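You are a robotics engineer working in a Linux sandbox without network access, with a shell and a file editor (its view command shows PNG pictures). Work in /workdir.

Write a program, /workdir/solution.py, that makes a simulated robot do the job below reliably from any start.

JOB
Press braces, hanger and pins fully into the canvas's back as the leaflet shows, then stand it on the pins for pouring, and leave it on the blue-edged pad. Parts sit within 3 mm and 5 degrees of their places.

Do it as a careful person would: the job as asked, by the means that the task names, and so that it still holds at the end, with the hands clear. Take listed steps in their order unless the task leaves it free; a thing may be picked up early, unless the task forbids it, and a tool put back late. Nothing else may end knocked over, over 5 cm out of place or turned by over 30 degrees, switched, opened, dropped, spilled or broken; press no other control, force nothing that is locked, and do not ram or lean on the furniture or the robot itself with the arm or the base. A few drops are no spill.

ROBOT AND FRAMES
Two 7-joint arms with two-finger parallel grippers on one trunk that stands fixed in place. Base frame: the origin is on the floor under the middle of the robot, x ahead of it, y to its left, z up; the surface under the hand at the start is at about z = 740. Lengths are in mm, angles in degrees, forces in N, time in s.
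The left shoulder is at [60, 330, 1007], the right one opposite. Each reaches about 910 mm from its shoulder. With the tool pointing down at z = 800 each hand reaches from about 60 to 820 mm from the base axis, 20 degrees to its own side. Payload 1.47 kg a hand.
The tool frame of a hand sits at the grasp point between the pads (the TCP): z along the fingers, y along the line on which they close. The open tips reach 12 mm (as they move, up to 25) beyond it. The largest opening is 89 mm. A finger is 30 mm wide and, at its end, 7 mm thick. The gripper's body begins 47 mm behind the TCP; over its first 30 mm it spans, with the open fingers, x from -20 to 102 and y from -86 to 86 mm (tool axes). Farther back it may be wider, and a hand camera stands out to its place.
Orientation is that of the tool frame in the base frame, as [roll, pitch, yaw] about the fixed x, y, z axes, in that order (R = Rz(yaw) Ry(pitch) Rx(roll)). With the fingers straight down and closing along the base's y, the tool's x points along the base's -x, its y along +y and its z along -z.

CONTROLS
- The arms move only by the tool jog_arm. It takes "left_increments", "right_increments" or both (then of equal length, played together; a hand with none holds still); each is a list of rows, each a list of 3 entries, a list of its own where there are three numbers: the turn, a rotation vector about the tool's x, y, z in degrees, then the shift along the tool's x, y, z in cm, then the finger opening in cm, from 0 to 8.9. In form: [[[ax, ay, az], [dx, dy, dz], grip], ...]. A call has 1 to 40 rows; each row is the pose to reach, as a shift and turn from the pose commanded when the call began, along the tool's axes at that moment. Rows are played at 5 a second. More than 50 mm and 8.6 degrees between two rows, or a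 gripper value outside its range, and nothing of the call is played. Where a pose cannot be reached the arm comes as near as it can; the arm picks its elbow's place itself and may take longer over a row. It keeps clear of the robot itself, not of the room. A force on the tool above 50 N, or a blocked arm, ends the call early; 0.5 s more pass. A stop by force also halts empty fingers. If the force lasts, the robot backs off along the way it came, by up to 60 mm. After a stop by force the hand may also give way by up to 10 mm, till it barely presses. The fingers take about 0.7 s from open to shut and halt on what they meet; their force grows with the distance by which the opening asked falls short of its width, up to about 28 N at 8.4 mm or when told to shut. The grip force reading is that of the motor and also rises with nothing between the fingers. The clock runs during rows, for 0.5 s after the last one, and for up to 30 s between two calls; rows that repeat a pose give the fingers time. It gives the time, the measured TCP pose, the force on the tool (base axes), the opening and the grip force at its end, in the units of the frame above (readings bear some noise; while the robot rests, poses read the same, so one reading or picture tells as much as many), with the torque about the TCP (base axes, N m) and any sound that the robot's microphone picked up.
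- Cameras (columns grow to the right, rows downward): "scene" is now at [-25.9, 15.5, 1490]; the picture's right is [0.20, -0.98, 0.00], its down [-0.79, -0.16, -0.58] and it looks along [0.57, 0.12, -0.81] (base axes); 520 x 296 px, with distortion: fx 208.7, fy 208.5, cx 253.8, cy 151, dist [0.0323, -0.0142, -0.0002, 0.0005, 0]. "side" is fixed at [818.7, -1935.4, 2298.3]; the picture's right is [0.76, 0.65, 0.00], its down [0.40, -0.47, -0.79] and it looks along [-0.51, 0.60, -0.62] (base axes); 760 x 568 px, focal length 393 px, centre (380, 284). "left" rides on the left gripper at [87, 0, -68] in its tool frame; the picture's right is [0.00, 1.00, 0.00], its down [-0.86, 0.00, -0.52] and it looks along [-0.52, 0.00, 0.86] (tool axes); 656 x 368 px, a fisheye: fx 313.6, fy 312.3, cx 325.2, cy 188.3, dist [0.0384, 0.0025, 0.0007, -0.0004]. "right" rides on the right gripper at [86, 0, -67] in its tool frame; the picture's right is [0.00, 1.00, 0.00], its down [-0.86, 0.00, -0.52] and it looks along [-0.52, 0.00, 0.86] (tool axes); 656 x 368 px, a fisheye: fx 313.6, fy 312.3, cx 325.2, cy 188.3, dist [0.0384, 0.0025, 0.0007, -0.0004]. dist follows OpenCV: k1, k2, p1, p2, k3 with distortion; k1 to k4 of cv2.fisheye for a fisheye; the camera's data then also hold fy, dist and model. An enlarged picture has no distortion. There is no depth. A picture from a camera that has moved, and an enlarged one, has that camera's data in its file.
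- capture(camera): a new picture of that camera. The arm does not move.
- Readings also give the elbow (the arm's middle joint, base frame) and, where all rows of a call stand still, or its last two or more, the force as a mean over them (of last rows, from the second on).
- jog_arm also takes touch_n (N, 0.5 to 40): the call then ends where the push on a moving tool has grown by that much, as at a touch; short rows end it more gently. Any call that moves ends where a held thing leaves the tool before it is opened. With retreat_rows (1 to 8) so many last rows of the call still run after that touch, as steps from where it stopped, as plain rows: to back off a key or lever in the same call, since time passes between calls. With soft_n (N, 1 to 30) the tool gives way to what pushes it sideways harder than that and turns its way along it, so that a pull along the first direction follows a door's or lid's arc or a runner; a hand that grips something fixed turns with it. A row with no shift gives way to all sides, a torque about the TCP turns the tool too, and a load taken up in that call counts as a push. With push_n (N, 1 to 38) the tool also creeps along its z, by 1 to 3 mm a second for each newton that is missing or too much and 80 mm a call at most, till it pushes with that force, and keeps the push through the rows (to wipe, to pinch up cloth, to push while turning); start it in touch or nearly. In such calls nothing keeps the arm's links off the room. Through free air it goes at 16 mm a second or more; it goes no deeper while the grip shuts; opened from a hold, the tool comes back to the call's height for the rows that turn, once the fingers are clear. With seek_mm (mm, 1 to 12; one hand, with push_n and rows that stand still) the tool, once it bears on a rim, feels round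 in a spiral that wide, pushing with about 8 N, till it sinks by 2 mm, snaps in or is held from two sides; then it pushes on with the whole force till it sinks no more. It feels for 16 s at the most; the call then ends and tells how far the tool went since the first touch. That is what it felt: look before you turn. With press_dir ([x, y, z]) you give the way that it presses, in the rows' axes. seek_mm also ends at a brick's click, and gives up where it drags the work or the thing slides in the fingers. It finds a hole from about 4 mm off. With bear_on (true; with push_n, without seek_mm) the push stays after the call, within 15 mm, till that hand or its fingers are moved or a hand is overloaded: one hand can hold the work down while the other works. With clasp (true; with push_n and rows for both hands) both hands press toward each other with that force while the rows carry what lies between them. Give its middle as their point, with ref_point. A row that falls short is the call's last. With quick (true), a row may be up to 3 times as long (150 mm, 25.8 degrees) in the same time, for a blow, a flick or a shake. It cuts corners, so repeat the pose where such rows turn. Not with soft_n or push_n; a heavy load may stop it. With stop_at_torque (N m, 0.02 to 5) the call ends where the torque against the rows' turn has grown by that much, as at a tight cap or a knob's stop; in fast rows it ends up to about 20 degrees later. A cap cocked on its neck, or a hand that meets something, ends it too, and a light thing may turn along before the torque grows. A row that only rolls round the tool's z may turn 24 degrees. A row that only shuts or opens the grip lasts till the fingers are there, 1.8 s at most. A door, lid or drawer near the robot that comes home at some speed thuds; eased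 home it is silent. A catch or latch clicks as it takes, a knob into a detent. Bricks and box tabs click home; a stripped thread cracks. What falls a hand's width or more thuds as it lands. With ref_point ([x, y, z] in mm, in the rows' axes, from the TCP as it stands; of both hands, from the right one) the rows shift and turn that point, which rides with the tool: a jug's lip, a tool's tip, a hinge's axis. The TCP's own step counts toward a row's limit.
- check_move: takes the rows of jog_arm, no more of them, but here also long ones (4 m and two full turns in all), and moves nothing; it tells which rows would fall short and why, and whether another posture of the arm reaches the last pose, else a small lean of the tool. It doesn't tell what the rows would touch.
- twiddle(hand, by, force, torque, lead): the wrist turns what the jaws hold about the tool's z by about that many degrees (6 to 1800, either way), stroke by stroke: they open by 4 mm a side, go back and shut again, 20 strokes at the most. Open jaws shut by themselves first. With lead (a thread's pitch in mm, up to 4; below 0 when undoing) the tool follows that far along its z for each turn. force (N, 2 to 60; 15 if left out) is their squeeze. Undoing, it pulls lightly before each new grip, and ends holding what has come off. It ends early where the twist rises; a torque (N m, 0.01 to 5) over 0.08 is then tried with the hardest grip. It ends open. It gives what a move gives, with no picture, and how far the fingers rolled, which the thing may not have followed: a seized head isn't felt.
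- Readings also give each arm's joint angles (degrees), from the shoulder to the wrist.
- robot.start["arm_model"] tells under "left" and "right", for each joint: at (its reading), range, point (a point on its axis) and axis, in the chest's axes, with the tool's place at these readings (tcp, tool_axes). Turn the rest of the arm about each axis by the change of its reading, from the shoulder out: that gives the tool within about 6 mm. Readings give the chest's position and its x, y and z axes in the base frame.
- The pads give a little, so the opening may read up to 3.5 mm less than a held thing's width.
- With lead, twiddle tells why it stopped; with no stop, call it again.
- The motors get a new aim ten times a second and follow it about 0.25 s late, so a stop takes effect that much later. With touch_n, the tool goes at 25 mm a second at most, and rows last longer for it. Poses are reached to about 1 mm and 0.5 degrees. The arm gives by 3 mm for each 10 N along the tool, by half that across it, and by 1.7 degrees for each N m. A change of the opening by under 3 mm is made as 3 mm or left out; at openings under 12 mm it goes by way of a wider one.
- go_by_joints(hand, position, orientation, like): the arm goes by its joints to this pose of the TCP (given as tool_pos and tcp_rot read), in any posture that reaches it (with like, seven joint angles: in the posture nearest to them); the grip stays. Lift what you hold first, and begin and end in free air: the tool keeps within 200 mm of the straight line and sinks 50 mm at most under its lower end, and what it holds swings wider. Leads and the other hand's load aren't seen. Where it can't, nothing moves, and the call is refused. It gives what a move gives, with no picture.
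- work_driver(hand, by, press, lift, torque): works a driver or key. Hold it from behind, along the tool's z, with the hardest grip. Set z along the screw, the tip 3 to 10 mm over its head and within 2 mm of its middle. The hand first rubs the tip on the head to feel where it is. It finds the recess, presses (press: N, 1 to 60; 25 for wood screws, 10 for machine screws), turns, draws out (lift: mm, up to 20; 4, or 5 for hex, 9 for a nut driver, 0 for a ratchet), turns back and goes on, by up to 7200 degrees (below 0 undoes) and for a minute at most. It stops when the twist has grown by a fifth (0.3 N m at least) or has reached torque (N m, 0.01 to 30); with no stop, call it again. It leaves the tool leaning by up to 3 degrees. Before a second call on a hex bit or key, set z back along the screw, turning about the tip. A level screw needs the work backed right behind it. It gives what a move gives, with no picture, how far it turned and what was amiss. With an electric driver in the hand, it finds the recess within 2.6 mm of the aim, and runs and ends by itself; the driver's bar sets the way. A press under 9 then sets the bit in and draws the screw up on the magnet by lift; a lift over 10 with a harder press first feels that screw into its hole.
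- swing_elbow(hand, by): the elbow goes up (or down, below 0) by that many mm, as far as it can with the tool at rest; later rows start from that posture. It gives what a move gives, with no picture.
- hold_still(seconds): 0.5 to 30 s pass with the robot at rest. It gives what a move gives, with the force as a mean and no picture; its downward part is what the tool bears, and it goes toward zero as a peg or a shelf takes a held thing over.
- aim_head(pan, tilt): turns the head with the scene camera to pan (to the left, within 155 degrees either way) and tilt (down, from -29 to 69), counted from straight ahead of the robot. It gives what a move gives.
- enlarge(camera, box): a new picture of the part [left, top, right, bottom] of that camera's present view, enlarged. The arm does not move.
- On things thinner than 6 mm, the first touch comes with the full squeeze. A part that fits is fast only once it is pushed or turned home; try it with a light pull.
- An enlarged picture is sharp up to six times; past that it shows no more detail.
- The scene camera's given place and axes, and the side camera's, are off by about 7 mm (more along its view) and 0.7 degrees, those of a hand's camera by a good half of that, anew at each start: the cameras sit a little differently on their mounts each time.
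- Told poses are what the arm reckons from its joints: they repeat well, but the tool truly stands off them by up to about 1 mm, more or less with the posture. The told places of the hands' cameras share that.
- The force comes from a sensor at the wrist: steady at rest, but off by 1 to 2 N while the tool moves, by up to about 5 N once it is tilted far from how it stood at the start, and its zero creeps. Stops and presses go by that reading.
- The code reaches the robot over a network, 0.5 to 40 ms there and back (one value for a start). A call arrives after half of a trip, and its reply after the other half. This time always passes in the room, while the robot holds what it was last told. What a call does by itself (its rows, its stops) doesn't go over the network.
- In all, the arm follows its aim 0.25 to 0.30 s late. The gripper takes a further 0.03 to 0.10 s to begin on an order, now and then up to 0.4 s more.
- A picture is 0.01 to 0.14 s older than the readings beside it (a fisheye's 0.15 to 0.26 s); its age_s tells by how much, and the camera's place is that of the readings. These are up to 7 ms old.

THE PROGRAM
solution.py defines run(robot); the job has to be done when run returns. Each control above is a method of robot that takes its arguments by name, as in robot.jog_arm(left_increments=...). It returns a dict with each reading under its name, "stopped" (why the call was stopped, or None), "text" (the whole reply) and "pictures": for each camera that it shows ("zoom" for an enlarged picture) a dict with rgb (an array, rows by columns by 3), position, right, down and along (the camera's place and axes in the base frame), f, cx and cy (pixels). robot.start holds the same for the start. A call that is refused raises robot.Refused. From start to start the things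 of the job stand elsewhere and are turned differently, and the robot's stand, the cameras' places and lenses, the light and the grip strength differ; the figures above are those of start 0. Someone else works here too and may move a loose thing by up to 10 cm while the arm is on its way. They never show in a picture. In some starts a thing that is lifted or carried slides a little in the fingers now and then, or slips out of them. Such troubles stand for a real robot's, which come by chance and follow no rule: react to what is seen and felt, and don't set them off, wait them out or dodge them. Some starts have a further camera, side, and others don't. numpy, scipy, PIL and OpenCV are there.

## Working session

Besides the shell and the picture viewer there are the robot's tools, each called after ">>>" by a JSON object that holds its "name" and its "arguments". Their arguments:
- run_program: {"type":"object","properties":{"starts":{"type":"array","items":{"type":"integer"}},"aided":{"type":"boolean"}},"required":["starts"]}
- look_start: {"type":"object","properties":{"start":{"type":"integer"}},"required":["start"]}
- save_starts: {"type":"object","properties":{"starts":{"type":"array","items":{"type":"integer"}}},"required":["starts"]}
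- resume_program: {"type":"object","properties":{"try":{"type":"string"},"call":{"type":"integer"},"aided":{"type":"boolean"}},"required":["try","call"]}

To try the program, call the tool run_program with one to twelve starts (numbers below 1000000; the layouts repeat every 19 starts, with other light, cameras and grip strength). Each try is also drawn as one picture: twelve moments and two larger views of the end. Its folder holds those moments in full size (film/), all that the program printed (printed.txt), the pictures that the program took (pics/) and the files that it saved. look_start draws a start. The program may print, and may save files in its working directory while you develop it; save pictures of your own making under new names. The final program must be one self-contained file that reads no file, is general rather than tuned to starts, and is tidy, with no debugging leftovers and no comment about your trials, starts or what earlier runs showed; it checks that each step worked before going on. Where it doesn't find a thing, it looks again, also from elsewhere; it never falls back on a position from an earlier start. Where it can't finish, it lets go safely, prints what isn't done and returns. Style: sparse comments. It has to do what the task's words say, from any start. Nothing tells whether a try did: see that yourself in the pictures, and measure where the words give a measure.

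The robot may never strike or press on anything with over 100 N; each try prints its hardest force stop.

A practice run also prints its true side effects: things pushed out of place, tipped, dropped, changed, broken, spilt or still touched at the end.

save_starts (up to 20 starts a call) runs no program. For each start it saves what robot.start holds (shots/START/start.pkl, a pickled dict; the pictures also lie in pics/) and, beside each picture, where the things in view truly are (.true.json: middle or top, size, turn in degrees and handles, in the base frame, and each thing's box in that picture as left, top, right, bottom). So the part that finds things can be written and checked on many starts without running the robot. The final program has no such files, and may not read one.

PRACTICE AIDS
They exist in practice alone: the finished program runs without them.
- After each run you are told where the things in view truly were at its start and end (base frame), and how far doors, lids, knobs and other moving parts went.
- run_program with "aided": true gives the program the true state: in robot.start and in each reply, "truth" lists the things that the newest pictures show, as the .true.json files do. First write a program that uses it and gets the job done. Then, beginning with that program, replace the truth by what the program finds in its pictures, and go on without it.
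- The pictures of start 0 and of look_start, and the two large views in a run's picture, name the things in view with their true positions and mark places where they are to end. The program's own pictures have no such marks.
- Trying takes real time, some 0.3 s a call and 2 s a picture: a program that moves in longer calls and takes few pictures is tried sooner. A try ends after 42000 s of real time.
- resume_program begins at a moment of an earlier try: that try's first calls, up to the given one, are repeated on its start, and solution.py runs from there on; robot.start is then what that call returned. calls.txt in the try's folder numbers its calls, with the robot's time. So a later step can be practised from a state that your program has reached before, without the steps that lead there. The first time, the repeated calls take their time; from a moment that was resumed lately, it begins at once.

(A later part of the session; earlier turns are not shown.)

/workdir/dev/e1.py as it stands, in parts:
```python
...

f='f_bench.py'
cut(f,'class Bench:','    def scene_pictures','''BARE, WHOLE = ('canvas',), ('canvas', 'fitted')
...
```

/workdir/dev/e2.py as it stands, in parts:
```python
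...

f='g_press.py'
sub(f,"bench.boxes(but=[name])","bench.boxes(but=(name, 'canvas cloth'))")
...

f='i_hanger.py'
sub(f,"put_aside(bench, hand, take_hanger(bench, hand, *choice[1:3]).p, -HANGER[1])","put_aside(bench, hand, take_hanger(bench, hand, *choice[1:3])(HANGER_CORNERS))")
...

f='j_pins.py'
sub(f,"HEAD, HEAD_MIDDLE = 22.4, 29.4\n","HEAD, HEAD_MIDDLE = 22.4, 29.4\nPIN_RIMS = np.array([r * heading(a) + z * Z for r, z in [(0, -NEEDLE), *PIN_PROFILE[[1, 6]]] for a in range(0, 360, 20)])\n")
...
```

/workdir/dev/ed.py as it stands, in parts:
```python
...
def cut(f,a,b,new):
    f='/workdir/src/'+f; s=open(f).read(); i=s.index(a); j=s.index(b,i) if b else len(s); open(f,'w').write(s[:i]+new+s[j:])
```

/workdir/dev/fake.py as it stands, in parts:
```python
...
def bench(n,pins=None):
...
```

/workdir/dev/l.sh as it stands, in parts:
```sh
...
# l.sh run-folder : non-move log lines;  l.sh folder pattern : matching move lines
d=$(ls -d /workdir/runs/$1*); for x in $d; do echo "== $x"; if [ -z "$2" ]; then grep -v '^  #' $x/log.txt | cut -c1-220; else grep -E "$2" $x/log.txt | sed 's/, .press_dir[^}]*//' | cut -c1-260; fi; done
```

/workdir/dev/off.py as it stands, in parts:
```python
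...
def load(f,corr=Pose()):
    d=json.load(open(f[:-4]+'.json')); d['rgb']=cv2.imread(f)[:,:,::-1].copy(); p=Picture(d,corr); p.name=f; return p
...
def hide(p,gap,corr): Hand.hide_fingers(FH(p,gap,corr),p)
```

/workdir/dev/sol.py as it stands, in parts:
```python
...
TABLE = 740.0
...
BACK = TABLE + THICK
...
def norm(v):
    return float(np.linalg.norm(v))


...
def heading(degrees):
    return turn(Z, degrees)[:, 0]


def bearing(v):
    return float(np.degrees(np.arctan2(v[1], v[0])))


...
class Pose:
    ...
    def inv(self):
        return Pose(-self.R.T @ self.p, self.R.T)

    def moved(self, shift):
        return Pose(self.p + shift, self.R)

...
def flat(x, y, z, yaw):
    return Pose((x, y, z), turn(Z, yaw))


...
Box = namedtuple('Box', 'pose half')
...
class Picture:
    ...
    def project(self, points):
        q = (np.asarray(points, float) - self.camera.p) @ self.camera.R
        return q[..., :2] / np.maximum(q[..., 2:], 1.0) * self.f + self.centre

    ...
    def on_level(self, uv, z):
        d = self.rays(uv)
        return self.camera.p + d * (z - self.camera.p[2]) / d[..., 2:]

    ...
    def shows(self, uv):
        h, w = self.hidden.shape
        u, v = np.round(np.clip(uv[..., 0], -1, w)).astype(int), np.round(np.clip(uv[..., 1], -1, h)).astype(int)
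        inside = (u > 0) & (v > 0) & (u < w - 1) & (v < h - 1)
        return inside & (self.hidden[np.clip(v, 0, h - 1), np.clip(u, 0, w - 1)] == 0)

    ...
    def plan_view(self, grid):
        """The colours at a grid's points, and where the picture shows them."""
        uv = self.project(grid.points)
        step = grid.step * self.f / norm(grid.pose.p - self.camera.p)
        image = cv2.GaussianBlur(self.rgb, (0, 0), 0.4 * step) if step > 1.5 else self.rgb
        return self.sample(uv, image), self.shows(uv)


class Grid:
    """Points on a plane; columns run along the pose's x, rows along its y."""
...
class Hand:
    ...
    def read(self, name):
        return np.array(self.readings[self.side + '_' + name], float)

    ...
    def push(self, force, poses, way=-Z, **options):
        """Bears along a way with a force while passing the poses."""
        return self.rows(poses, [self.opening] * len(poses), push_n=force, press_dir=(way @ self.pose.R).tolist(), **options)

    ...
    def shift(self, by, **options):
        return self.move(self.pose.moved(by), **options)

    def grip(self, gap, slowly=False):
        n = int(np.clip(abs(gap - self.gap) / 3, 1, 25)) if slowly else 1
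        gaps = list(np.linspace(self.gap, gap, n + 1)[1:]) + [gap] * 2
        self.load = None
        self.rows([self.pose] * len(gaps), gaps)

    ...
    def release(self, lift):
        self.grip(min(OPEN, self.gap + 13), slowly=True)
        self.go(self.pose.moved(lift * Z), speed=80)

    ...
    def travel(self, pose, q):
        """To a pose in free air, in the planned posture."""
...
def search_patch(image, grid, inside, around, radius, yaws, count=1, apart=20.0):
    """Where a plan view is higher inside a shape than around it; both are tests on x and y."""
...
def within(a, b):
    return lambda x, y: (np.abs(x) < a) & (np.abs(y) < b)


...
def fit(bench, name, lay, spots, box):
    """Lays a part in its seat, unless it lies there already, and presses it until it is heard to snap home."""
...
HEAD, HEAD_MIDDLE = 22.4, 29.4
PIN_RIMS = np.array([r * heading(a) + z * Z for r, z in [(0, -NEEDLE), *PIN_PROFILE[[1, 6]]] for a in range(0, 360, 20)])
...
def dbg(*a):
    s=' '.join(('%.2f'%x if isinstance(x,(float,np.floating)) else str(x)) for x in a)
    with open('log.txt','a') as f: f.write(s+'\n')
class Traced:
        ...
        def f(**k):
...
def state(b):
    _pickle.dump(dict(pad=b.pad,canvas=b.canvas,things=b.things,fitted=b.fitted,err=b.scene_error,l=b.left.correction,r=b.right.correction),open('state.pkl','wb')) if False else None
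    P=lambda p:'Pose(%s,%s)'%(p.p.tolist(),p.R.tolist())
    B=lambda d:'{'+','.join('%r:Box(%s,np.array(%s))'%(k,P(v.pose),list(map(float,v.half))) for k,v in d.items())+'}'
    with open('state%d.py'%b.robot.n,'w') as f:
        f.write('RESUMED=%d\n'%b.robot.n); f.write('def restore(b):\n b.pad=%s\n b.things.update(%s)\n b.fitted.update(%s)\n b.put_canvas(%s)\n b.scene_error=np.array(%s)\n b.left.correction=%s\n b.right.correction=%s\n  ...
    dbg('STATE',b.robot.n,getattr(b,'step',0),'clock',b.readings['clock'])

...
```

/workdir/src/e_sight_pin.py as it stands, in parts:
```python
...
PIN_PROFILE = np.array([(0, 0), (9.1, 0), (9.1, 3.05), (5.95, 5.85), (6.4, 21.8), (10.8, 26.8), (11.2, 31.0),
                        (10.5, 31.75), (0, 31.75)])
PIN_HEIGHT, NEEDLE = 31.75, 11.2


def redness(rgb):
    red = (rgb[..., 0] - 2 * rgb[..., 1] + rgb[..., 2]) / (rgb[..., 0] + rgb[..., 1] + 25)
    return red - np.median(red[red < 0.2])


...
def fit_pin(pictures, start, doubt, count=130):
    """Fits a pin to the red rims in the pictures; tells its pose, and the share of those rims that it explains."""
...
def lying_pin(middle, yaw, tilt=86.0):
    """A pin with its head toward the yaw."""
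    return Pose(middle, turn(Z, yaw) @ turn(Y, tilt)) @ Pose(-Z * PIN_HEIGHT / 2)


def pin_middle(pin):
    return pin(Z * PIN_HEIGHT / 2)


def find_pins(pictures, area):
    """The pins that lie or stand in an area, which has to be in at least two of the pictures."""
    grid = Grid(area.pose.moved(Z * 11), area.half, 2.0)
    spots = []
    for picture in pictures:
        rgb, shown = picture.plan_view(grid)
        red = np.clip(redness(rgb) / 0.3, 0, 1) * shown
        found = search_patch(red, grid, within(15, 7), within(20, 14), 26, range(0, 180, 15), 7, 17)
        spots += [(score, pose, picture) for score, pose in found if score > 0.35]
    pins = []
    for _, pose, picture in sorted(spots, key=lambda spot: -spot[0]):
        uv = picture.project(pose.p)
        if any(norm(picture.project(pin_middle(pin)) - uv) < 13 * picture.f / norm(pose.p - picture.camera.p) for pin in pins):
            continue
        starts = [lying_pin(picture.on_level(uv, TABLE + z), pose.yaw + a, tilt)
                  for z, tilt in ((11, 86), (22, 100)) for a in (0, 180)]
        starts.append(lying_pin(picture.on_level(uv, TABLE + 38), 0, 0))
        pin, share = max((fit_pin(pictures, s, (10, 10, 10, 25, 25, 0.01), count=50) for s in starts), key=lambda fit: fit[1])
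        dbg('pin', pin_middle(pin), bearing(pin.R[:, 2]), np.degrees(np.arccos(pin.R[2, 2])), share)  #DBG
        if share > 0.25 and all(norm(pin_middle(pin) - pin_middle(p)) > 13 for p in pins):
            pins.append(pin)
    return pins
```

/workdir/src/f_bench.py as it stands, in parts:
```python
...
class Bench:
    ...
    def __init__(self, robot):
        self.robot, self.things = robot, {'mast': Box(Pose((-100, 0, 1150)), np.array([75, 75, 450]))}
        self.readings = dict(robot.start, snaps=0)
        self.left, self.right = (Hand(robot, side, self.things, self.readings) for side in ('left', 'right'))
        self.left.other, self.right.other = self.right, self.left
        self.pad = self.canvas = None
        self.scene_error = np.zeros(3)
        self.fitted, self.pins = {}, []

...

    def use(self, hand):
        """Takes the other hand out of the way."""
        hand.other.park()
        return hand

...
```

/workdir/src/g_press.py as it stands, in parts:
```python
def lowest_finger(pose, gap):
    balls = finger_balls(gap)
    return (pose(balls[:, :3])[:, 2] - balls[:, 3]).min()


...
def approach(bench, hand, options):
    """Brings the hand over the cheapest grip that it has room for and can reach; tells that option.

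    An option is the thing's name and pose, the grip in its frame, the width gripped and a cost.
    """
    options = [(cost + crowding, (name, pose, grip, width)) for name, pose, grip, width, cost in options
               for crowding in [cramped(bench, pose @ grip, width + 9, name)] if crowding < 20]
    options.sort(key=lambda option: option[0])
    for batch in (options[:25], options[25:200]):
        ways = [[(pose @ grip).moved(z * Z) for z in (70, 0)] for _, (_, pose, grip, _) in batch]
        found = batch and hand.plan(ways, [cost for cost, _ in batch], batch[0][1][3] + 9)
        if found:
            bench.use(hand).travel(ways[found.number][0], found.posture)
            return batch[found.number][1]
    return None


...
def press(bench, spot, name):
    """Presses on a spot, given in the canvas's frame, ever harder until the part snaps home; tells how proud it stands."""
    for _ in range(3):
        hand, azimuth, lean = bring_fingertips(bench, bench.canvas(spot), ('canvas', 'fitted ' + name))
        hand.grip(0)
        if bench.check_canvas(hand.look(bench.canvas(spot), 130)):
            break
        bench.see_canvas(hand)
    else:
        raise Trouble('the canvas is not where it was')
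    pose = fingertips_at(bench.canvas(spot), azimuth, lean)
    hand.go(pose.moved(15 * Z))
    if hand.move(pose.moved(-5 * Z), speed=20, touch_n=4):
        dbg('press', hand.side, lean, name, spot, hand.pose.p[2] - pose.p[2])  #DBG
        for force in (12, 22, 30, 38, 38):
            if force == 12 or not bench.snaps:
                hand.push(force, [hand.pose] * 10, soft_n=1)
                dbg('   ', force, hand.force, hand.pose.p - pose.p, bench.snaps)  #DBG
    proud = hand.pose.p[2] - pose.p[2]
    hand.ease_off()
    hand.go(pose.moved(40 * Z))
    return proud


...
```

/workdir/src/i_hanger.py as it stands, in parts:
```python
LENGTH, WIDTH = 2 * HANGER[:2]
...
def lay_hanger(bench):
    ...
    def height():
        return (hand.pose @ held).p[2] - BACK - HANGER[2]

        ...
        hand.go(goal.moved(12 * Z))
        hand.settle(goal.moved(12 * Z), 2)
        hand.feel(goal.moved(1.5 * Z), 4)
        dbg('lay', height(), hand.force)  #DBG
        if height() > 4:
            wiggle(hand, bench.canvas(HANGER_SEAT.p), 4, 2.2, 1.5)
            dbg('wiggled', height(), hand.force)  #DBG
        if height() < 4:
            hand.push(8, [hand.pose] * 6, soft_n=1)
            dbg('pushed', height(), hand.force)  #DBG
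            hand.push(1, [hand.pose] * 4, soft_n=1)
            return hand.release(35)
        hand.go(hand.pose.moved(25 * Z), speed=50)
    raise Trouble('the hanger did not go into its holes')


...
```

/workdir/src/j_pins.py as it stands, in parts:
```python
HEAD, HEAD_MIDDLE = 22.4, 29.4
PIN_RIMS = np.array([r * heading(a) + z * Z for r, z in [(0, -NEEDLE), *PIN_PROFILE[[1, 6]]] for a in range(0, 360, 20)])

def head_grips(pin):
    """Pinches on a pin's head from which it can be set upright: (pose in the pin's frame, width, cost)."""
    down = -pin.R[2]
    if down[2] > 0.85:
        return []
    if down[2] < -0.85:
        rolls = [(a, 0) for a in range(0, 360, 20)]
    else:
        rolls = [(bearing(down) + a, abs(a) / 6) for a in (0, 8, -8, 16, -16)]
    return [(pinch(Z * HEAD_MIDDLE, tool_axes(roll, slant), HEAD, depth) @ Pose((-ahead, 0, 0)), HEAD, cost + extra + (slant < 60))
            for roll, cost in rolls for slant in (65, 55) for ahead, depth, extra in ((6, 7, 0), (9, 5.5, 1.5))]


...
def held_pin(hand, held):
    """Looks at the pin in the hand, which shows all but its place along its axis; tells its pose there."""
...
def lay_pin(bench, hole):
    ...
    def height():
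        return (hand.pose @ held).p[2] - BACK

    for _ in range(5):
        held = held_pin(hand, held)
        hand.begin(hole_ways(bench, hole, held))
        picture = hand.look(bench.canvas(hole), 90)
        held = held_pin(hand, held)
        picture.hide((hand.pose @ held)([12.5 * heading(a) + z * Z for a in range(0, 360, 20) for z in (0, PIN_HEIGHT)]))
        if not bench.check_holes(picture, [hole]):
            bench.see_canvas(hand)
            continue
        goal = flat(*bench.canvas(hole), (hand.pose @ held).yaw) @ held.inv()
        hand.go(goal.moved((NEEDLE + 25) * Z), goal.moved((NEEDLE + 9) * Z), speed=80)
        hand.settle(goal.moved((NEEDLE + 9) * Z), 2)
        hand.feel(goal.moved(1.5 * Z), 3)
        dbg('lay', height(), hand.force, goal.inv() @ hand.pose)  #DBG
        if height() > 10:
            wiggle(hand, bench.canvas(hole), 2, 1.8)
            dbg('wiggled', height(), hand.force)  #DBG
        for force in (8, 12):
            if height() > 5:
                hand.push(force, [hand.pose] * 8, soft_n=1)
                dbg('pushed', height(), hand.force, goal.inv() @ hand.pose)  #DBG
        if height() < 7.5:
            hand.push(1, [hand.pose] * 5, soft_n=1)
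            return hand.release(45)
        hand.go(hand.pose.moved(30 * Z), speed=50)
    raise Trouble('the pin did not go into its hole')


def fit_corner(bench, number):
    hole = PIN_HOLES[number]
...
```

```bash
cd /workdir && sed -n '/#505 /,/#514 /p' runs/032_start4/log.txt | sed 's/, .press_dir[^}]*//' | cut -c1-460; grep -h -E 'passed its limit' runs/0[0-3]*/log.txt | sed 's/, .press_dir[^}]*//' | cut -c1-260; grep -h -A3 '^press' runs/032*/log.txt | grep -v '^  #' | head -0; for r in runs/032*; do echo $r; grep -E '^(press|    [0-9]+ |lay [0-9]|pushed|wiggled)' $r/log.txt | cut -c1-70 | tr '\n' ';' | sed 's/  */ /g' | sed 's/;press/\n   press/g; s/;lay/\nlay/g' | cut -c1-250; echo; done
```

```text
  #43 57s jog l [448.1, -19.4, 782.1] [-179.3, 0.5, 0.1] F [0.4, -0.5, 0.3] g 0.00 q [49, 26, -8, 115, 5, 40, 39]  stopped in row 1 (left hand): the force on the tool passed its limit at 50 N (the readings are from after the stop); the commanded pose is now th
  #306 409s jog l [309.2, 143.8, 783.1] [-180.0, 0.7, -89.5] F [0.4, -0.2, -0.1] g 21.60 q [29, -7, 9, 161, 1, 26, -53]  stopped in row 3 (left hand): the force on the tool passed its limit at 50 N (the readings are from after the stop); the commanded pose is 
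  #511 674s jog r [467.0, -9.5, 814.5] [180.0, 0.1, 38.2] F [0.4, -1.1, 1.2] g 0.00 q [35, 21, 4, 116, -2, 43, 1] {'push_n': 30} stopped in row 3 (right hand): the force on the tool passed its limit at 50 N (the readings are from after the stop); the commanded
runs/032_start0
lay 1.66 [0.04 0.03 0.01]
   press left 0 long brace [28. 0. 0.] 1.83; 12 [ 0.9 -0.2 10.3] [0.6 0.13 1.63] 0; 22 [-1.1 -0.5 22.1] [0.4 0.33 0.73] 1
lay 1.49 [ 0.04 -0.04 -0.01]
   press left 0 short brace [0. 0. 0.] 1.93; 12 [ 0.5 -0.2 10.5] [ 0.28 -0.43 1.73] 0; 22 [-1.2 0. 22.2] [-0.02 -0.33 0.83] 1
lay 1.71 [-0.5 -0.2 0.2];pushed 0.22 [ 1. -0.9 6.1]
   press left 0 hanger [ 0. 125.9 8. ] 2.13; 12 [-0.7 0.1 13.5] [ 0.22 -0.19 0.93] 1
lay 8.33 [ 1.9 -0.4 0.7] <[ 7.4 0.5 -3.9] [-0. -0.1 -0.1]>;pushed 6.76 [1.1 0. 6.3] <[ 5.8 -0.4 -3.2] [0.1 0.6 0.4]>;pushed 5.70 [ 0.9 -0.2 11.6] <[ 4.4 -0.7 -3. ] [0.1 1.3 0.4]>
   press right 0 pin 2 [-158.8 -120.6 31.75] 5.87; 12 [ 0. -0.4 12. ] [1.55 0.37 5.17] 0; 22 [ 1.4 0.9 20.6] [1.35 0.17 0.57] 1;

runs/032_start1
lay 1.83 [-0.05 0.04 -0.04]
   press left 0 long brace [28. 0. 0.] 1.43; 12 [ 1.2 -0.4 10.7] [0.47 0.03 0.33] 1
lay 3.94 [0.01 0.09 0. ];wiggled 0.08 [0. 0.13 0.02]
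   press left 0 short brace [0. 0. 0.] 1.44; 12 [ 0.7 0.1 12.3] [ 0.95 -0.34 1.24] 0; 22 [ 0. -0.2 21.3] [ 0.75 -0.44 0.34] 1
lay 1.67 [ 0.3 -0.2 -0.1];pushed 0.41 [-0.6 1. 8.5]
   press left 0 hanger [ 0. 125.9 8. ] 1.54; 12 [-0.9 -0.6 12.3] [-0.29 -0.06 0.14] 1
lay 8.71 [ 0.4 0.5 -1.4] <[ 7.7 0.8 -3.9] [0.1 0.3 0.3]>;pushed 5.79 [0.3 1.4 7. ] <[ 4.4 0.6 -3. ] [ 0.2 1.4 -0.3]>;pushed 4.96 [-1.4 0.5 12.5] <[ 3.6 0.3 -2.6] [ 0.1 1.6 -0.2]>
   press right 0 pin 2 [-158.8 -120.6 31.75] 4.38; 12 [-0.2 -0.2 11. ] [ 0.33 -0. 3.98] 0; 22 [-1. -0.3 22.1] [ 0.43 -0.2 -0.12] 1
lay 8.45 [ 0.3 1.2 -1.2] <[ 7.7 -0.2 -3.6] [-0. -0. 0.1]>;pushed 7.15 [ 0.5 -0.1 8.3] <[ 6.8 -0.4 -1.4] [-0.1 1.2 0.2]>;pushed 6.32 [ 0. -1.1 11.3] <[ 5.8 -0.2 -1.2] [-0.2 1.7 0.2]>
   press left 0 pin 0 [158.8 120.6 31.75] 5.59; 12 [ 0.3 -0.8 10.9] [-0.43 -0.9 3.99] 0; 22 [-0.3 0.3 24.3] [-0.73 -1.4 0.39] 1
lay 8.45 [ 0.1 -0.1 -1.6] <[ 7.7 -0.5 -3.4] [0.2 0. 0. ]>;pushed 5.49 [0.2 0.2 8.4] <[ 4.5 -0.7 -2.6] [-0.2 1. -0.2]>;pushed 5.06 [ 0.3 -0.1 13.6] <[ 4. -0.4 -2.5] [ 0.1 1.2 -0.1]>
   press right 0 pin 1 [-158.8 120.6 31.75] 5.69; 12 [-1. 0.1 11.9] [-0.89 0.38 5.19] 0; 22 [-0.6 0.2 22.2] [-0.79 0.98 3.69] 0; 30 [-1. -0.4 31. ] [-1.59 0.38 -0.11] 1
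lay 9.87 [-0.7 0.5 -0.7] <[ 8.7 -0.7 -4.7] [0.1 0. 0.1]>;pushed 8.14 [-1.6 -0.4 7.1] <[ 7. -0.7 -3.6] [-0. 0.8 -0. ]>;pushed 6.56 [-2.1 -0.5 12.1] <[ 5.5 -0.6 -2.6] [ 0.1 1.4 -0.1]>
   press left 0 pin 3 [ 158.8 -120.6 31.75] 5.47; 12 [-0.9 -0.4 12.4] [-0.24 -0.74 4.57] 0; 22 [ 0.3 -0.1 21.4] [-0.64 -1.34 0.27] 1;

runs/032_start2
lay 2.04 [-0.09 0.06 0.02]
   press left 0 long brace [28. 0. 0.] 1.44; 12 [-0.1 0.3 11.9] [0.7 0.15 0.34] 1
lay 6.43 [-0.05 0.12 0. ];wiggled 2.59 [-0.07 0.15 -0.01]
   press left 0 short brace [0. 0. 0.] 1.54; 12 [-0.8 0.9 13.2] [ 0.86 -0.81 1.04] 0; 22 [-1.6 1.5 23.1] [ 0.56 -0.51 0.44] 1
lay 1.46 [ 0.3 0.6 -0.5];pushed 1.05 [1.2 0.4 6.1]
   press left 0 hanger [ 0. 125.9 8. ] 1.54; 12 [ 1.1 1.6 11.4] [0.03 0.44 0.24] 1
lay 9.04 [ 0. -0.1 -0.7] <[ 8. 0.4 -3.9] [0. 0.3 0. ]>;pushed 6.59 [-1.4 -1.9 7.5] <[ 5.6 0.7 -3. ] [0.4 0.8 0. ]>;pushed 5.76 [-0.8 -0.8 12.2] <[ 4.7 0.5 -2.8] [ 0.2 1. -0.2]>
   press right 0 pin 2 [-158.8 -120.6 31.75] 5.67; 12 [-1.1 0. 10.9] [0.46 0.35 5.37] 0; 22 [-0.3 0.1 20.6] [0.26 0.05 0.37] 1
lay 9.55 [-0.5 0.3 -0.7] <[ 8.5 -0.2 -4.5] [-0.1 -0.2 0.2]>;pushed 6.77 [-0.1 -0.9 7.5] <[ 5.5 -0.3 -3.7] [ 0. 0.8 -0. ]>;pushed 5.64 [ 0. -0.6 10.7] <[ 4.4 -0.3 -3.2] [ 0.1 1. -0.1]>
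   press left 0 pin 0 [158.8 120.6 31.75] 5.58; 12 [ 0.1 1.4 11. ] [ 0.46 -0.01 4.68] 0; 22 [-1.2 1.5 23.6] [0.16 0.39 0.48] 1
lay 5.50 [-0.6 0.3 -0.3] <[ 5.1 -0.6 -1.9] [-0. 0.1 -0.1]>;pushed 3.44 [-0.9 -0.3 7.2] <[ 3. -0.5 -1.3] [-0. 0.5 -0.3]>
lay 9.00 [-1.4 -0.1 -2.6] <[ 7.9 -0.2 -4.2] [0.2 0.1 0.1]>;pushed 5.78 [-0.8 -0.1 7.9] <[ 4.9 -0.6 -2.6] [ 0.2 0.7 -0.1]>;pushed 5.43 [-0.7 0.5 12.7] <[ 4.4 -0.7 -2.6] [0.1 1.2 0.1]>
   press right 0 pin 1 [-158.8 120.6 31.75] 5.59; 12 [-0.7 1. 12.7] [1.04 0.02 4.79] 0; 22 [-2.4 1.6 22. ] [1.14 0.02 0.49] 1
lay 4.85 [-0.5 1. -0.5] <[ 4. -0.3 -2.6] [0.1 0.3 0.1]>
   press left 0 pin 3 [ 158.8 -120.6 31.75] 9.27; 12 [ 0.7 2.1 11.6] [2.26 2.45 6.07] 0; 22 [ 0.3 1.7 21.9] [3.26 3.95 4.27] 0; 30 [ 0.5 0.8 30.3] [2.86 3.05 0.27] 1;

runs/032_start4
lay 7.12 [-0.02 0.01 0. ];wiggled 0.66 [0. 0.15 0.04]
   press left 0 long brace [28. 0. 0.] 2.03; 12 [-1.4 0.6 12.3] [0.96 0.06 0.73] 1
lay 4.35 [0.03 0.08 0.01];wiggled 0.38 [0.01 0.1 0.02]
   press left 0 short brace [0. 0. 0.] 2.04; 12 [-1.1 0.3 13. ] [-0.05 -0.27 1.74] 0; 22 [ 0.4 0.6 21.6] [-0.45 -0.37 0.64] 1
lay 4.79 [ 0.5 0. -0.4];wiggled 0.88 [-0.1 -0.8 3. ];pushed 0.68 [-0.6 0.7 8.3]
   press left 0 hanger [ 0. 125.9 8. ] 1.94; 12 [-1.3 0.3 11.7] [-0.21 -0.12 0.64] 1
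lay 8.98 [ 1. 1.1 -0.8] <[ 8.1 0.1 -4. ] [ 0.2 -0. 0.1]>;pushed 7.00 [1.2 1.9 6.8] <[ 6.3 -0. -2.3] [0. 1. 0.1]>;pushed 5.57 [ 0.1 0.9 11.5] <[ 5. -0.1 -1.3] [0. 1.5 0. ]>
   press right 10 pin 2 [-158.8 -120.6 31.75] 5.63; 12 [ 0.9 -0.7 12.3] [3.34 1.1 5.03] 0; 22 [-2.3 -2.4 21.5] [1.74 0.4 0.23] 1
lay 7.83 [ 0.5 1.1 -1. ] <[ 6.9 0.9 -3.5] [0. 0.4 0.1]>;pushed 5.85 [-0.2 -1. 7.5] <[ 5.1 1. -2.1] [-0.1 1.1 0.4]>;pushed 4.82 [ 0.4 0.7 11.2] <[ 3.7 0.9 -2. ] [-0.1 1.9 0.2]>
   press left 0 pin 0 [158.8 120.6 31.75] 5.59; 12 [-0.7 0. 12.1] [0.74 1.55 4.49] 0; 22 [-0.1 0.2 21.6] [0.24 1.35 0.69] 1
lay 8.68 [ 1.1 -0.3 -1.1] <[ 7.9 0.4 -3.6] [-0.3 0.1 0.4]>;pushed 5.05 [ 0.9 -0.9 6.5] <[ 4.2 0. -2.4] [-0.4 0.6 0.1]>;pushed 4.46 [ 0.3 -0.6 11.1] <[ 3.5 0.1 -2.2] [-0.2 1.2 -0.3]>
   press right 0 pin 1 [-158.8 120.6 31.75] 6.09; 12 [ 0.7 -0.4 11.6] [0.73 1.48 5.79] 0; 22 [ 0.6 -0.8 21.5] [0.83 1.48 4.59] 0; 30 [ 0.4 -1.1 1.2] [0.13 1.38 0.89] 1
lay 8.63 [0.6 0.8 1.4] <[ 8.1 0.1 -3.1] [ 0. -0.2 0.2]>;pushed 7.72 [0.7 0.7 7.2] <[ 7.1 0. -2.7] [0. 0.4 0.3]>;pushed 5.15 [-0.2 0.1 12.1] <[ 4.6 0.4 -1.8] [0.1 0.8 0.5]>
   press left 0 pin 3 [ 158.8 -120.6 31.75] 6.68; 12 [-0.1 0.3 10.8] [-0.33 -0.38 5.78] 0; 22 [-0.7 0.8 20.7] [-0.43 0.02 0.88] 1;
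```

```bash
cd /workdir/dev && cat ed.py && cat > /tmp/e.py <<'EOF'
from ed import *
cut('e_sight_pin.py','def find_pins(pictures, area):','    return pins\n','''def hide_pin(picture, pin, margin):
    picture.hide(pin([(HEAD / 2 + margin) * heading(a) + z * Z for a in range(0, 360, 20) for z in (-margin, PIN_HEIGHT + margin)]))


def find_pins(pictures, area):
    """The pins that lie or stand in an area, which has to be in at least two of the pictures; the plainest come first."""
    grid = Grid(area.pose.moved(Z * 11), area.half, 2.0)
    spots, pins = [], []
    for picture in pictures:
        rgb, shown = picture.plan_view(grid)
        red = np.clip(redness(rgb) / 0.3, 0, 1) * shown
        spots += [(score, pose, picture) for score, pose
                  in search_patch(red, grid, within(15, 7), within(20, 14), 26, range(0, 180, 15), 7, 17) if score > 0.35]
    spots.sort(key=lambda spot: -spot[0])
    for least in (0.65, 0.35):
        for _, pose, picture in spots:
            uv = picture.project(pose.p)
            if not picture.shows(uv):
                continue
            starts = [lying_pin(picture.on_level(uv, TABLE + z), pose.yaw + a, tilt)
                      for z, tilt in ((11, 86), (22, 100)) for a in (0, 180)]
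            starts.append(lying_pin(picture.on_level(uv, TABLE + 38), 0, 0))
            pin, share = max((fit_pin(pictures, s, (10, 10, 10, 25, 25, 0.01), 50) for s in starts), key=lambda fit: fit[1])
            dbg('pin', pin_middle(pin), bearing(pin.R[:, 2]), np.degrees(np.arccos(pin.R[2, 2])), share)  #DBG
            if share > least and -6 < pin(PIN_RIMS)[:, 2].min() - TABLE < 32:
                pins.append(pin)
                for other in pictures:
                    hide_pin(other, pin, 0.5)
''')
EOF
sed -n 1,30p off.py; cat t22.py | head -40
```

```text
def sub(f,a,b):
    f='/workdir/src/'+f; s=open(f).read(); assert a in s,(f,a); open(f,'w').write(s.replace(a,b))
def cut(f,a,b,new):
    f='/workdir/src/'+f; s=open(f).read(); i=s.index(a); j=s.index(b,i) if b else len(s); open(f,'w').write(s[:i]+new+s[j:])
import sys, glob, json, time
sys.path.insert(0,'/workdir/dev')
import sol
from sol import *
sol.dbg=lambda *a: print(*a)
def load(f,corr=Pose()):
    d=json.load(open(f[:-4]+'.json')); d['rgb']=cv2.imread(f)[:,:,::-1].copy(); p=Picture(d,corr); p.name=f; return p
def truth(n):
    out={}
    for f in sorted(glob.glob('/workdir/shots/%d/pics/*.true.json'%(n%19))):
        for t in json.load(open(f))['things']:
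            c=t.get('centre',t.get('top'))
            l=out.setdefault(t['name'],[])
            if not any(np.allclose(c,o[0]) for o in l): l.append((np.array(c),t['yaw'],t.get('tilt')))
    return out
SETS={int(d.split('start')[1]):sorted(glob.glob(d+'/pics/*zoom.png')) for d in glob.glob('/workdir/runs/00[67]_start*')}
def draw(p,pose=None,edges=(),im=None,col=(0,255,0),k=1):
    if im is None: im=cv2.resize(np.clip(p.rgb,0,255).astype(np.uint8)[:,:,::-1].copy(),None,fx=k,fy=k,interpolation=cv2.INTER_CUBIC)
    for e in edges:
        a,b=((p.project(pose(e))+0.5)*k-0.5)*16
        cv2.line(im,tuple(int(v) for v in a),tuple(int(v) for v in b),col,1,cv2.LINE_AA,4)
    return im
def mont(ims,cols,W=None,out='/workdir/dev/a.png'):
    if W: ims=[cv2.resize(i,None,fx=W/i.shape[1],fy=W/i.shape[1],interpolation=cv2.INTER_AREA) for i in ims]
    H=max(i.shape[0] for i in ims); W=max(i.shape[1] for i in ims)
    ims=[cv2.copyMakeBorder(i,0,H-i.shape[0],0,W-i.shape[1],0) for i in ims]
    while len(ims)%cols: ims.append(np.zeros_like(ims[0]))
    cv2.imwrite(out,np.vstack([np.hstack(ims[k:k+cols]) for k in range(0,len(ims),cols)]))
def draw_pin(p,pin,im=None,col=(0,255,0)):
    E=[e for r,z in sol.PIN_PROFILE[1:-1] for e in loop([r*heading(a)[:2] for a in range(0,360,10)],z)]+[((0,0,0),(0,0,-NEEDLE))]
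from off import *
import pickle
D,m,cp,ca=pickle.load(open('/workdir/runs/030_start0/walk.pkl','rb'))
ch=Chain(m['right'],Pose(cp,np.array(ca).T))
balls=np.vstack([body_balls(89),finger_balls(89)])
for x0 in (-30,-60,-90,-120,-150):
  a,b=[],[]
  for q0,q,got,why in D:
    if got is not None: q=got
    p,R,J,_=ch.forward(q[None]); P=placed(balls,p,R)[0]; J=J[0]; r=balls[:,3]
    P=np.vstack([P,[J[4]+s*(J[3]-J[4]) for s in np.linspace(0,1,6)],J[6]]); r=np.append(r,[55]*7)
    (a if got is None else b).append((np.hypot(P[:,0]-x0,P[:,1])-r).min())
  print(x0,np.sort(a).round(),np.sort(b)[:8].round())
```

```bash
cd /workdir/dev && cat >> /tmp/e.py <<'EOF'
sub('e_sight_pin.py',"PIN_HEIGHT, NEEDLE = 31.75, 11.2\n","""PIN_HEIGHT, NEEDLE, HEAD, HEAD_MIDDLE = 31.75, 11.2, 22.4, 29.4
PIN_RIMS = np.array([r * heading(a) + z * Z for r, z in [(0, -NEEDLE), *PIN_PROFILE[[1, 6]]] for a in range(0, 360, 20)])
""")
cut('j_pins.py',"HEAD, HEAD_MIDDLE = 22.4","def head_grips","")
sub('j_pins.py',"        picture.hide((hand.pose @ held)([12.5 * heading(a) + z * Z for a in range(0, 360, 20) for z in (0, PIN_HEIGHT)]))\n","        hide_pin(picture, hand.pose @ held, 1.3)\n")
sub('j_pins.py',"for a in (0, 8, -8, 16, -16)]\n    seen","for a in (0, 9, -9, 18, -18, 30, -30, 45, -45)]\n    seen")
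sub('j_pins.py',"""        if height() < 7.5:
            hand.push(1, [hand.pose] * 5, soft_n=1)
            return hand.release(45)
""","""        hand.push(1, [hand.pose] * 5, soft_n=1)
        held = held_pin(hand, held)
        pin = hand.pose @ held
        dbg('set', pin.inv()(bench.canvas(hole)), np.degrees(np.arccos(pin.R[2, 2])))  #DBG
        if height() < 7.5 and pin.R[2, 2] > 0.985 and norm(pin.inv()(bench.canvas(hole))[:2]) < 2.5:
            return hand.release(45)
""")
sub('i_hanger.py',"""            hand.push(8, [hand.pose] * 6, soft_n=1)
            dbg('pushed', height(), hand.force)  #DBG
            hand.push(1, [hand.pose] * 4, soft_n=1)
""","""            hand.push(4, [hand.pose] * 4, soft_n=1)
            dbg('pushed', height(), hand.force, lowest_finger(hand.pose, WIDTH) - BACK)  #DBG
            hand.shift(Z * max(1.5, BACK + 2 - lowest_finger(hand.pose, WIDTH)))
""")
sub('g_press.py',"(12, 22, 30, 38, 38)","(12, 20, 26, 32, 38, 38)")
sub('g_press.py',"""    options = [(cost + crowding, (name, pose, grip, width)) for name, pose, grip, width, cost in options
""","""    options = [(cost + crowding + bench.worn(pose @ grip), (name, pose, grip, width)) for name, pose, grip, width, cost in options
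""")
sub('g_press.py',"""            bench.use(hand).travel(ways[found.number][0], found.posture)
""","""            bench.tried.append(ways[found.number][1])
            bench.use(hand).travel(ways[found.number][0], found.posture)
""")
sub('f_bench.py',"self.fitted, self.pins = {}, []","self.fitted, self.pins, self.tried = {}, [], []")
sub('f_bench.py',"""    def use(self, hand):""","""    def worn(self, grip):
        \"\"\"The cost of a grip that is like one that was tried before.\"\"\"
        return sum(2 * (length < 30) + 2 * (length < 8 and angle < 8) for length, angle in map(grip.apart, self.tried))

    def use(self, hand):""")
EOF
PYTHONPATH=. python3 /tmp/e.py && cd .. && python3 dev/build.py && grep -n "STATE 381\|pic \|^pin" runs/032_start0/log.txt | sed -n '/STATE 381/,+22p'; grep -c ' pic ' runs/032_start0/log.txt; ls runs/032_start0/pics | grep -c zoom.png; cat runs/032_start0/state381.py | tail -6 | cut -c1-400
```

```text
432:STATE 381 9 clock 489.20
438:  #388 pic {'camera': 'right', 'box': [142, 17, 508, 339]}
441:  #392 pic {'camera': 'right', 'box': [129, 0, 524, 357]}
444:  #396 pic {'camera': 'right', 'box': [154, 0, 498, 368]}
445:pin [ 655.4  -151.54  750.35] 52.82 86.01 0.86
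446:pin [ 628.93 -217.96  750.24] 30.54 85.77 0.86
447:pin [ 459.46 -202.88  750.08] 176.38 86.77 0.81
448:pin [ 458.07 -203.3   745.68] 176.36 91.51 0.59
449:pin [ 641.42 -218.51  750.99] -44.99 111.85 -0.05
450:pin [ 645.8  -145.6   786.99] -106.93 13.43 0.16
451:pin [ 459.36 -199.32  790.49] 172.32 26.87 0.01
452:pin [ 650.04 -158.85  749.69] -125.94 95.76 0.15
453:pin [ 618.53 -223.83  749.46] -151.45 98.71 0.09
459:  #403 pic {'camera': 'right', 'box': [250, 127, 371, 248]}
461:  #406 pic {'camera': 'right', 'box': [234, 156, 382, 304]}
479:  #424 pic {'camera': 'right', 'box': [104, 0, 543, 368]}
482:  #428 pic {'camera': 'right', 'box': [128, 0, 521, 358]}
485:  #432 pic {'camera': 'right', 'box': [155, 0, 498, 368]}
486:pin [ 655.48 -151.52  749.79] 52.96 86.89 0.90
487:pin [ 529.97 -267.44  749.93] 29.77 85.42 0.91
488:pin [ 459.47 -202.88  750.08] 176.02 86.47 0.81
489:pin [ 669.21 -145.03  750.84] -11.87 101.72 0.02
490:pin [ 459.36 -202.89  750.05] 175.71 85.64 0.87
106
106
 b.put_canvas(Pose([482.7072947986331, 146.963313612176, 757.9884114274747],[[-0.002146036935674145, -0.99999769654709, -3.776221230736718e-05], [0.9999976927905709, -0.002146040494846705, 9.446549271710282e-05], [-9.454631435707532e-05, -3.7559398745517335e-05, 0.9999999948251429]]))
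 b.scene_error=np.array([18.39096804325402, 2.813264942903686, -0.00024652290460380755])
 b.left.correction=Pose([0.6316320143878065, -0.718838474717928, 2.0482171702256413],[[0.9999860700920697, 0.001074061057004289, -0.005167786244027988], [-0.0010625088514949089, 0.9999969319879238, 0.0022376527165624215], [0.005170173764839345, -0.002232130727639187, 0.9999841433221108]])
 b.right.correction=Pose([2.562013105520447, -4.0034502805830385, -9.632402198911537],[[0.9999977624317278, 0.0013175028842213664, 0.0016550884229352926], [-0.0013160047689385749, 0.9999987237189893, -0.0009059204382184685], [-0.0016562798633675954, 0.0009037403069020409, 0.9999982199936517]])
 for h in (b.left,b.right): h.opening=0 if h.read("gripper_force")>5 else min(h.gap,OPEN)
 return 9
```

```bash
cd /workdir/dev && cat >> off.py <<'EOF'

def runpic(run,*calls):
    """pictures of a run by the call numbers in its log, with that run's camera corrections"""
    import re
    d=glob.glob('/workdir/runs/%s*'%run)[0]
    lines=[l for l in open(d+'/log.txt') if ' pic ' in l and 'box' in l]
    files=sorted(glob.glob(d+'/pics/*zoom.png'),key=lambda f:int(f.split('/')[-1].split('_')[0]))[-len(lines):]
    st=sorted(glob.glob(d+'/state*.py'),key=lambda f:int(re.findall(r'state(\d+)',f)[0]))
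    corr={}
    if st:
        for side,txt in re.findall(r'b\.(\w+)\.correction=(.*)',open(st[-1]).read()): corr[side]=eval(txt)
    out=[]
    for c in calls:
        k=[i for i,l in enumerate(lines) if l.startswith('  #%d pic'%c)][0]
        out.append(load(files[k],corr.get(re.findall(r"'camera': '(\w+)'",lines[k])[0],Pose())))
    return out
EOF
cat > t23.py <<'EOF'
from off import *
ps=runpic('032_start0',424,428,432)
t=time.time()
pins=find_pins(ps,Box(flat(565,-170,740,0),(270,200)))
print([pin_middle(p) for p in pins],time.time()-t)
EOF
python3 t23.py
```

```text
pin [ 655.02 -152.13  749.65] 52.96962606290862 86.46739957254354 0.9101453197317501
pin [ 529.46 -268.07  749.97] 29.413834090194477 85.3906841813393 0.8979690931040903
pin [ 458.98 -203.51  750.1 ] 176.35332747016935 87.39491985825966 0.8217364266532363
pin [602.49 -12.77 774.78] -136.43253891521974 0.3176630104728307 0.7988740180205554
[array([ 655.02, -152.13,  749.65]), array([ 529.46, -268.07,  749.97]), array([ 458.98, -203.51,  750.1 ]), array([602.49, -12.77, 774.78])] 1.5127079486846924
```

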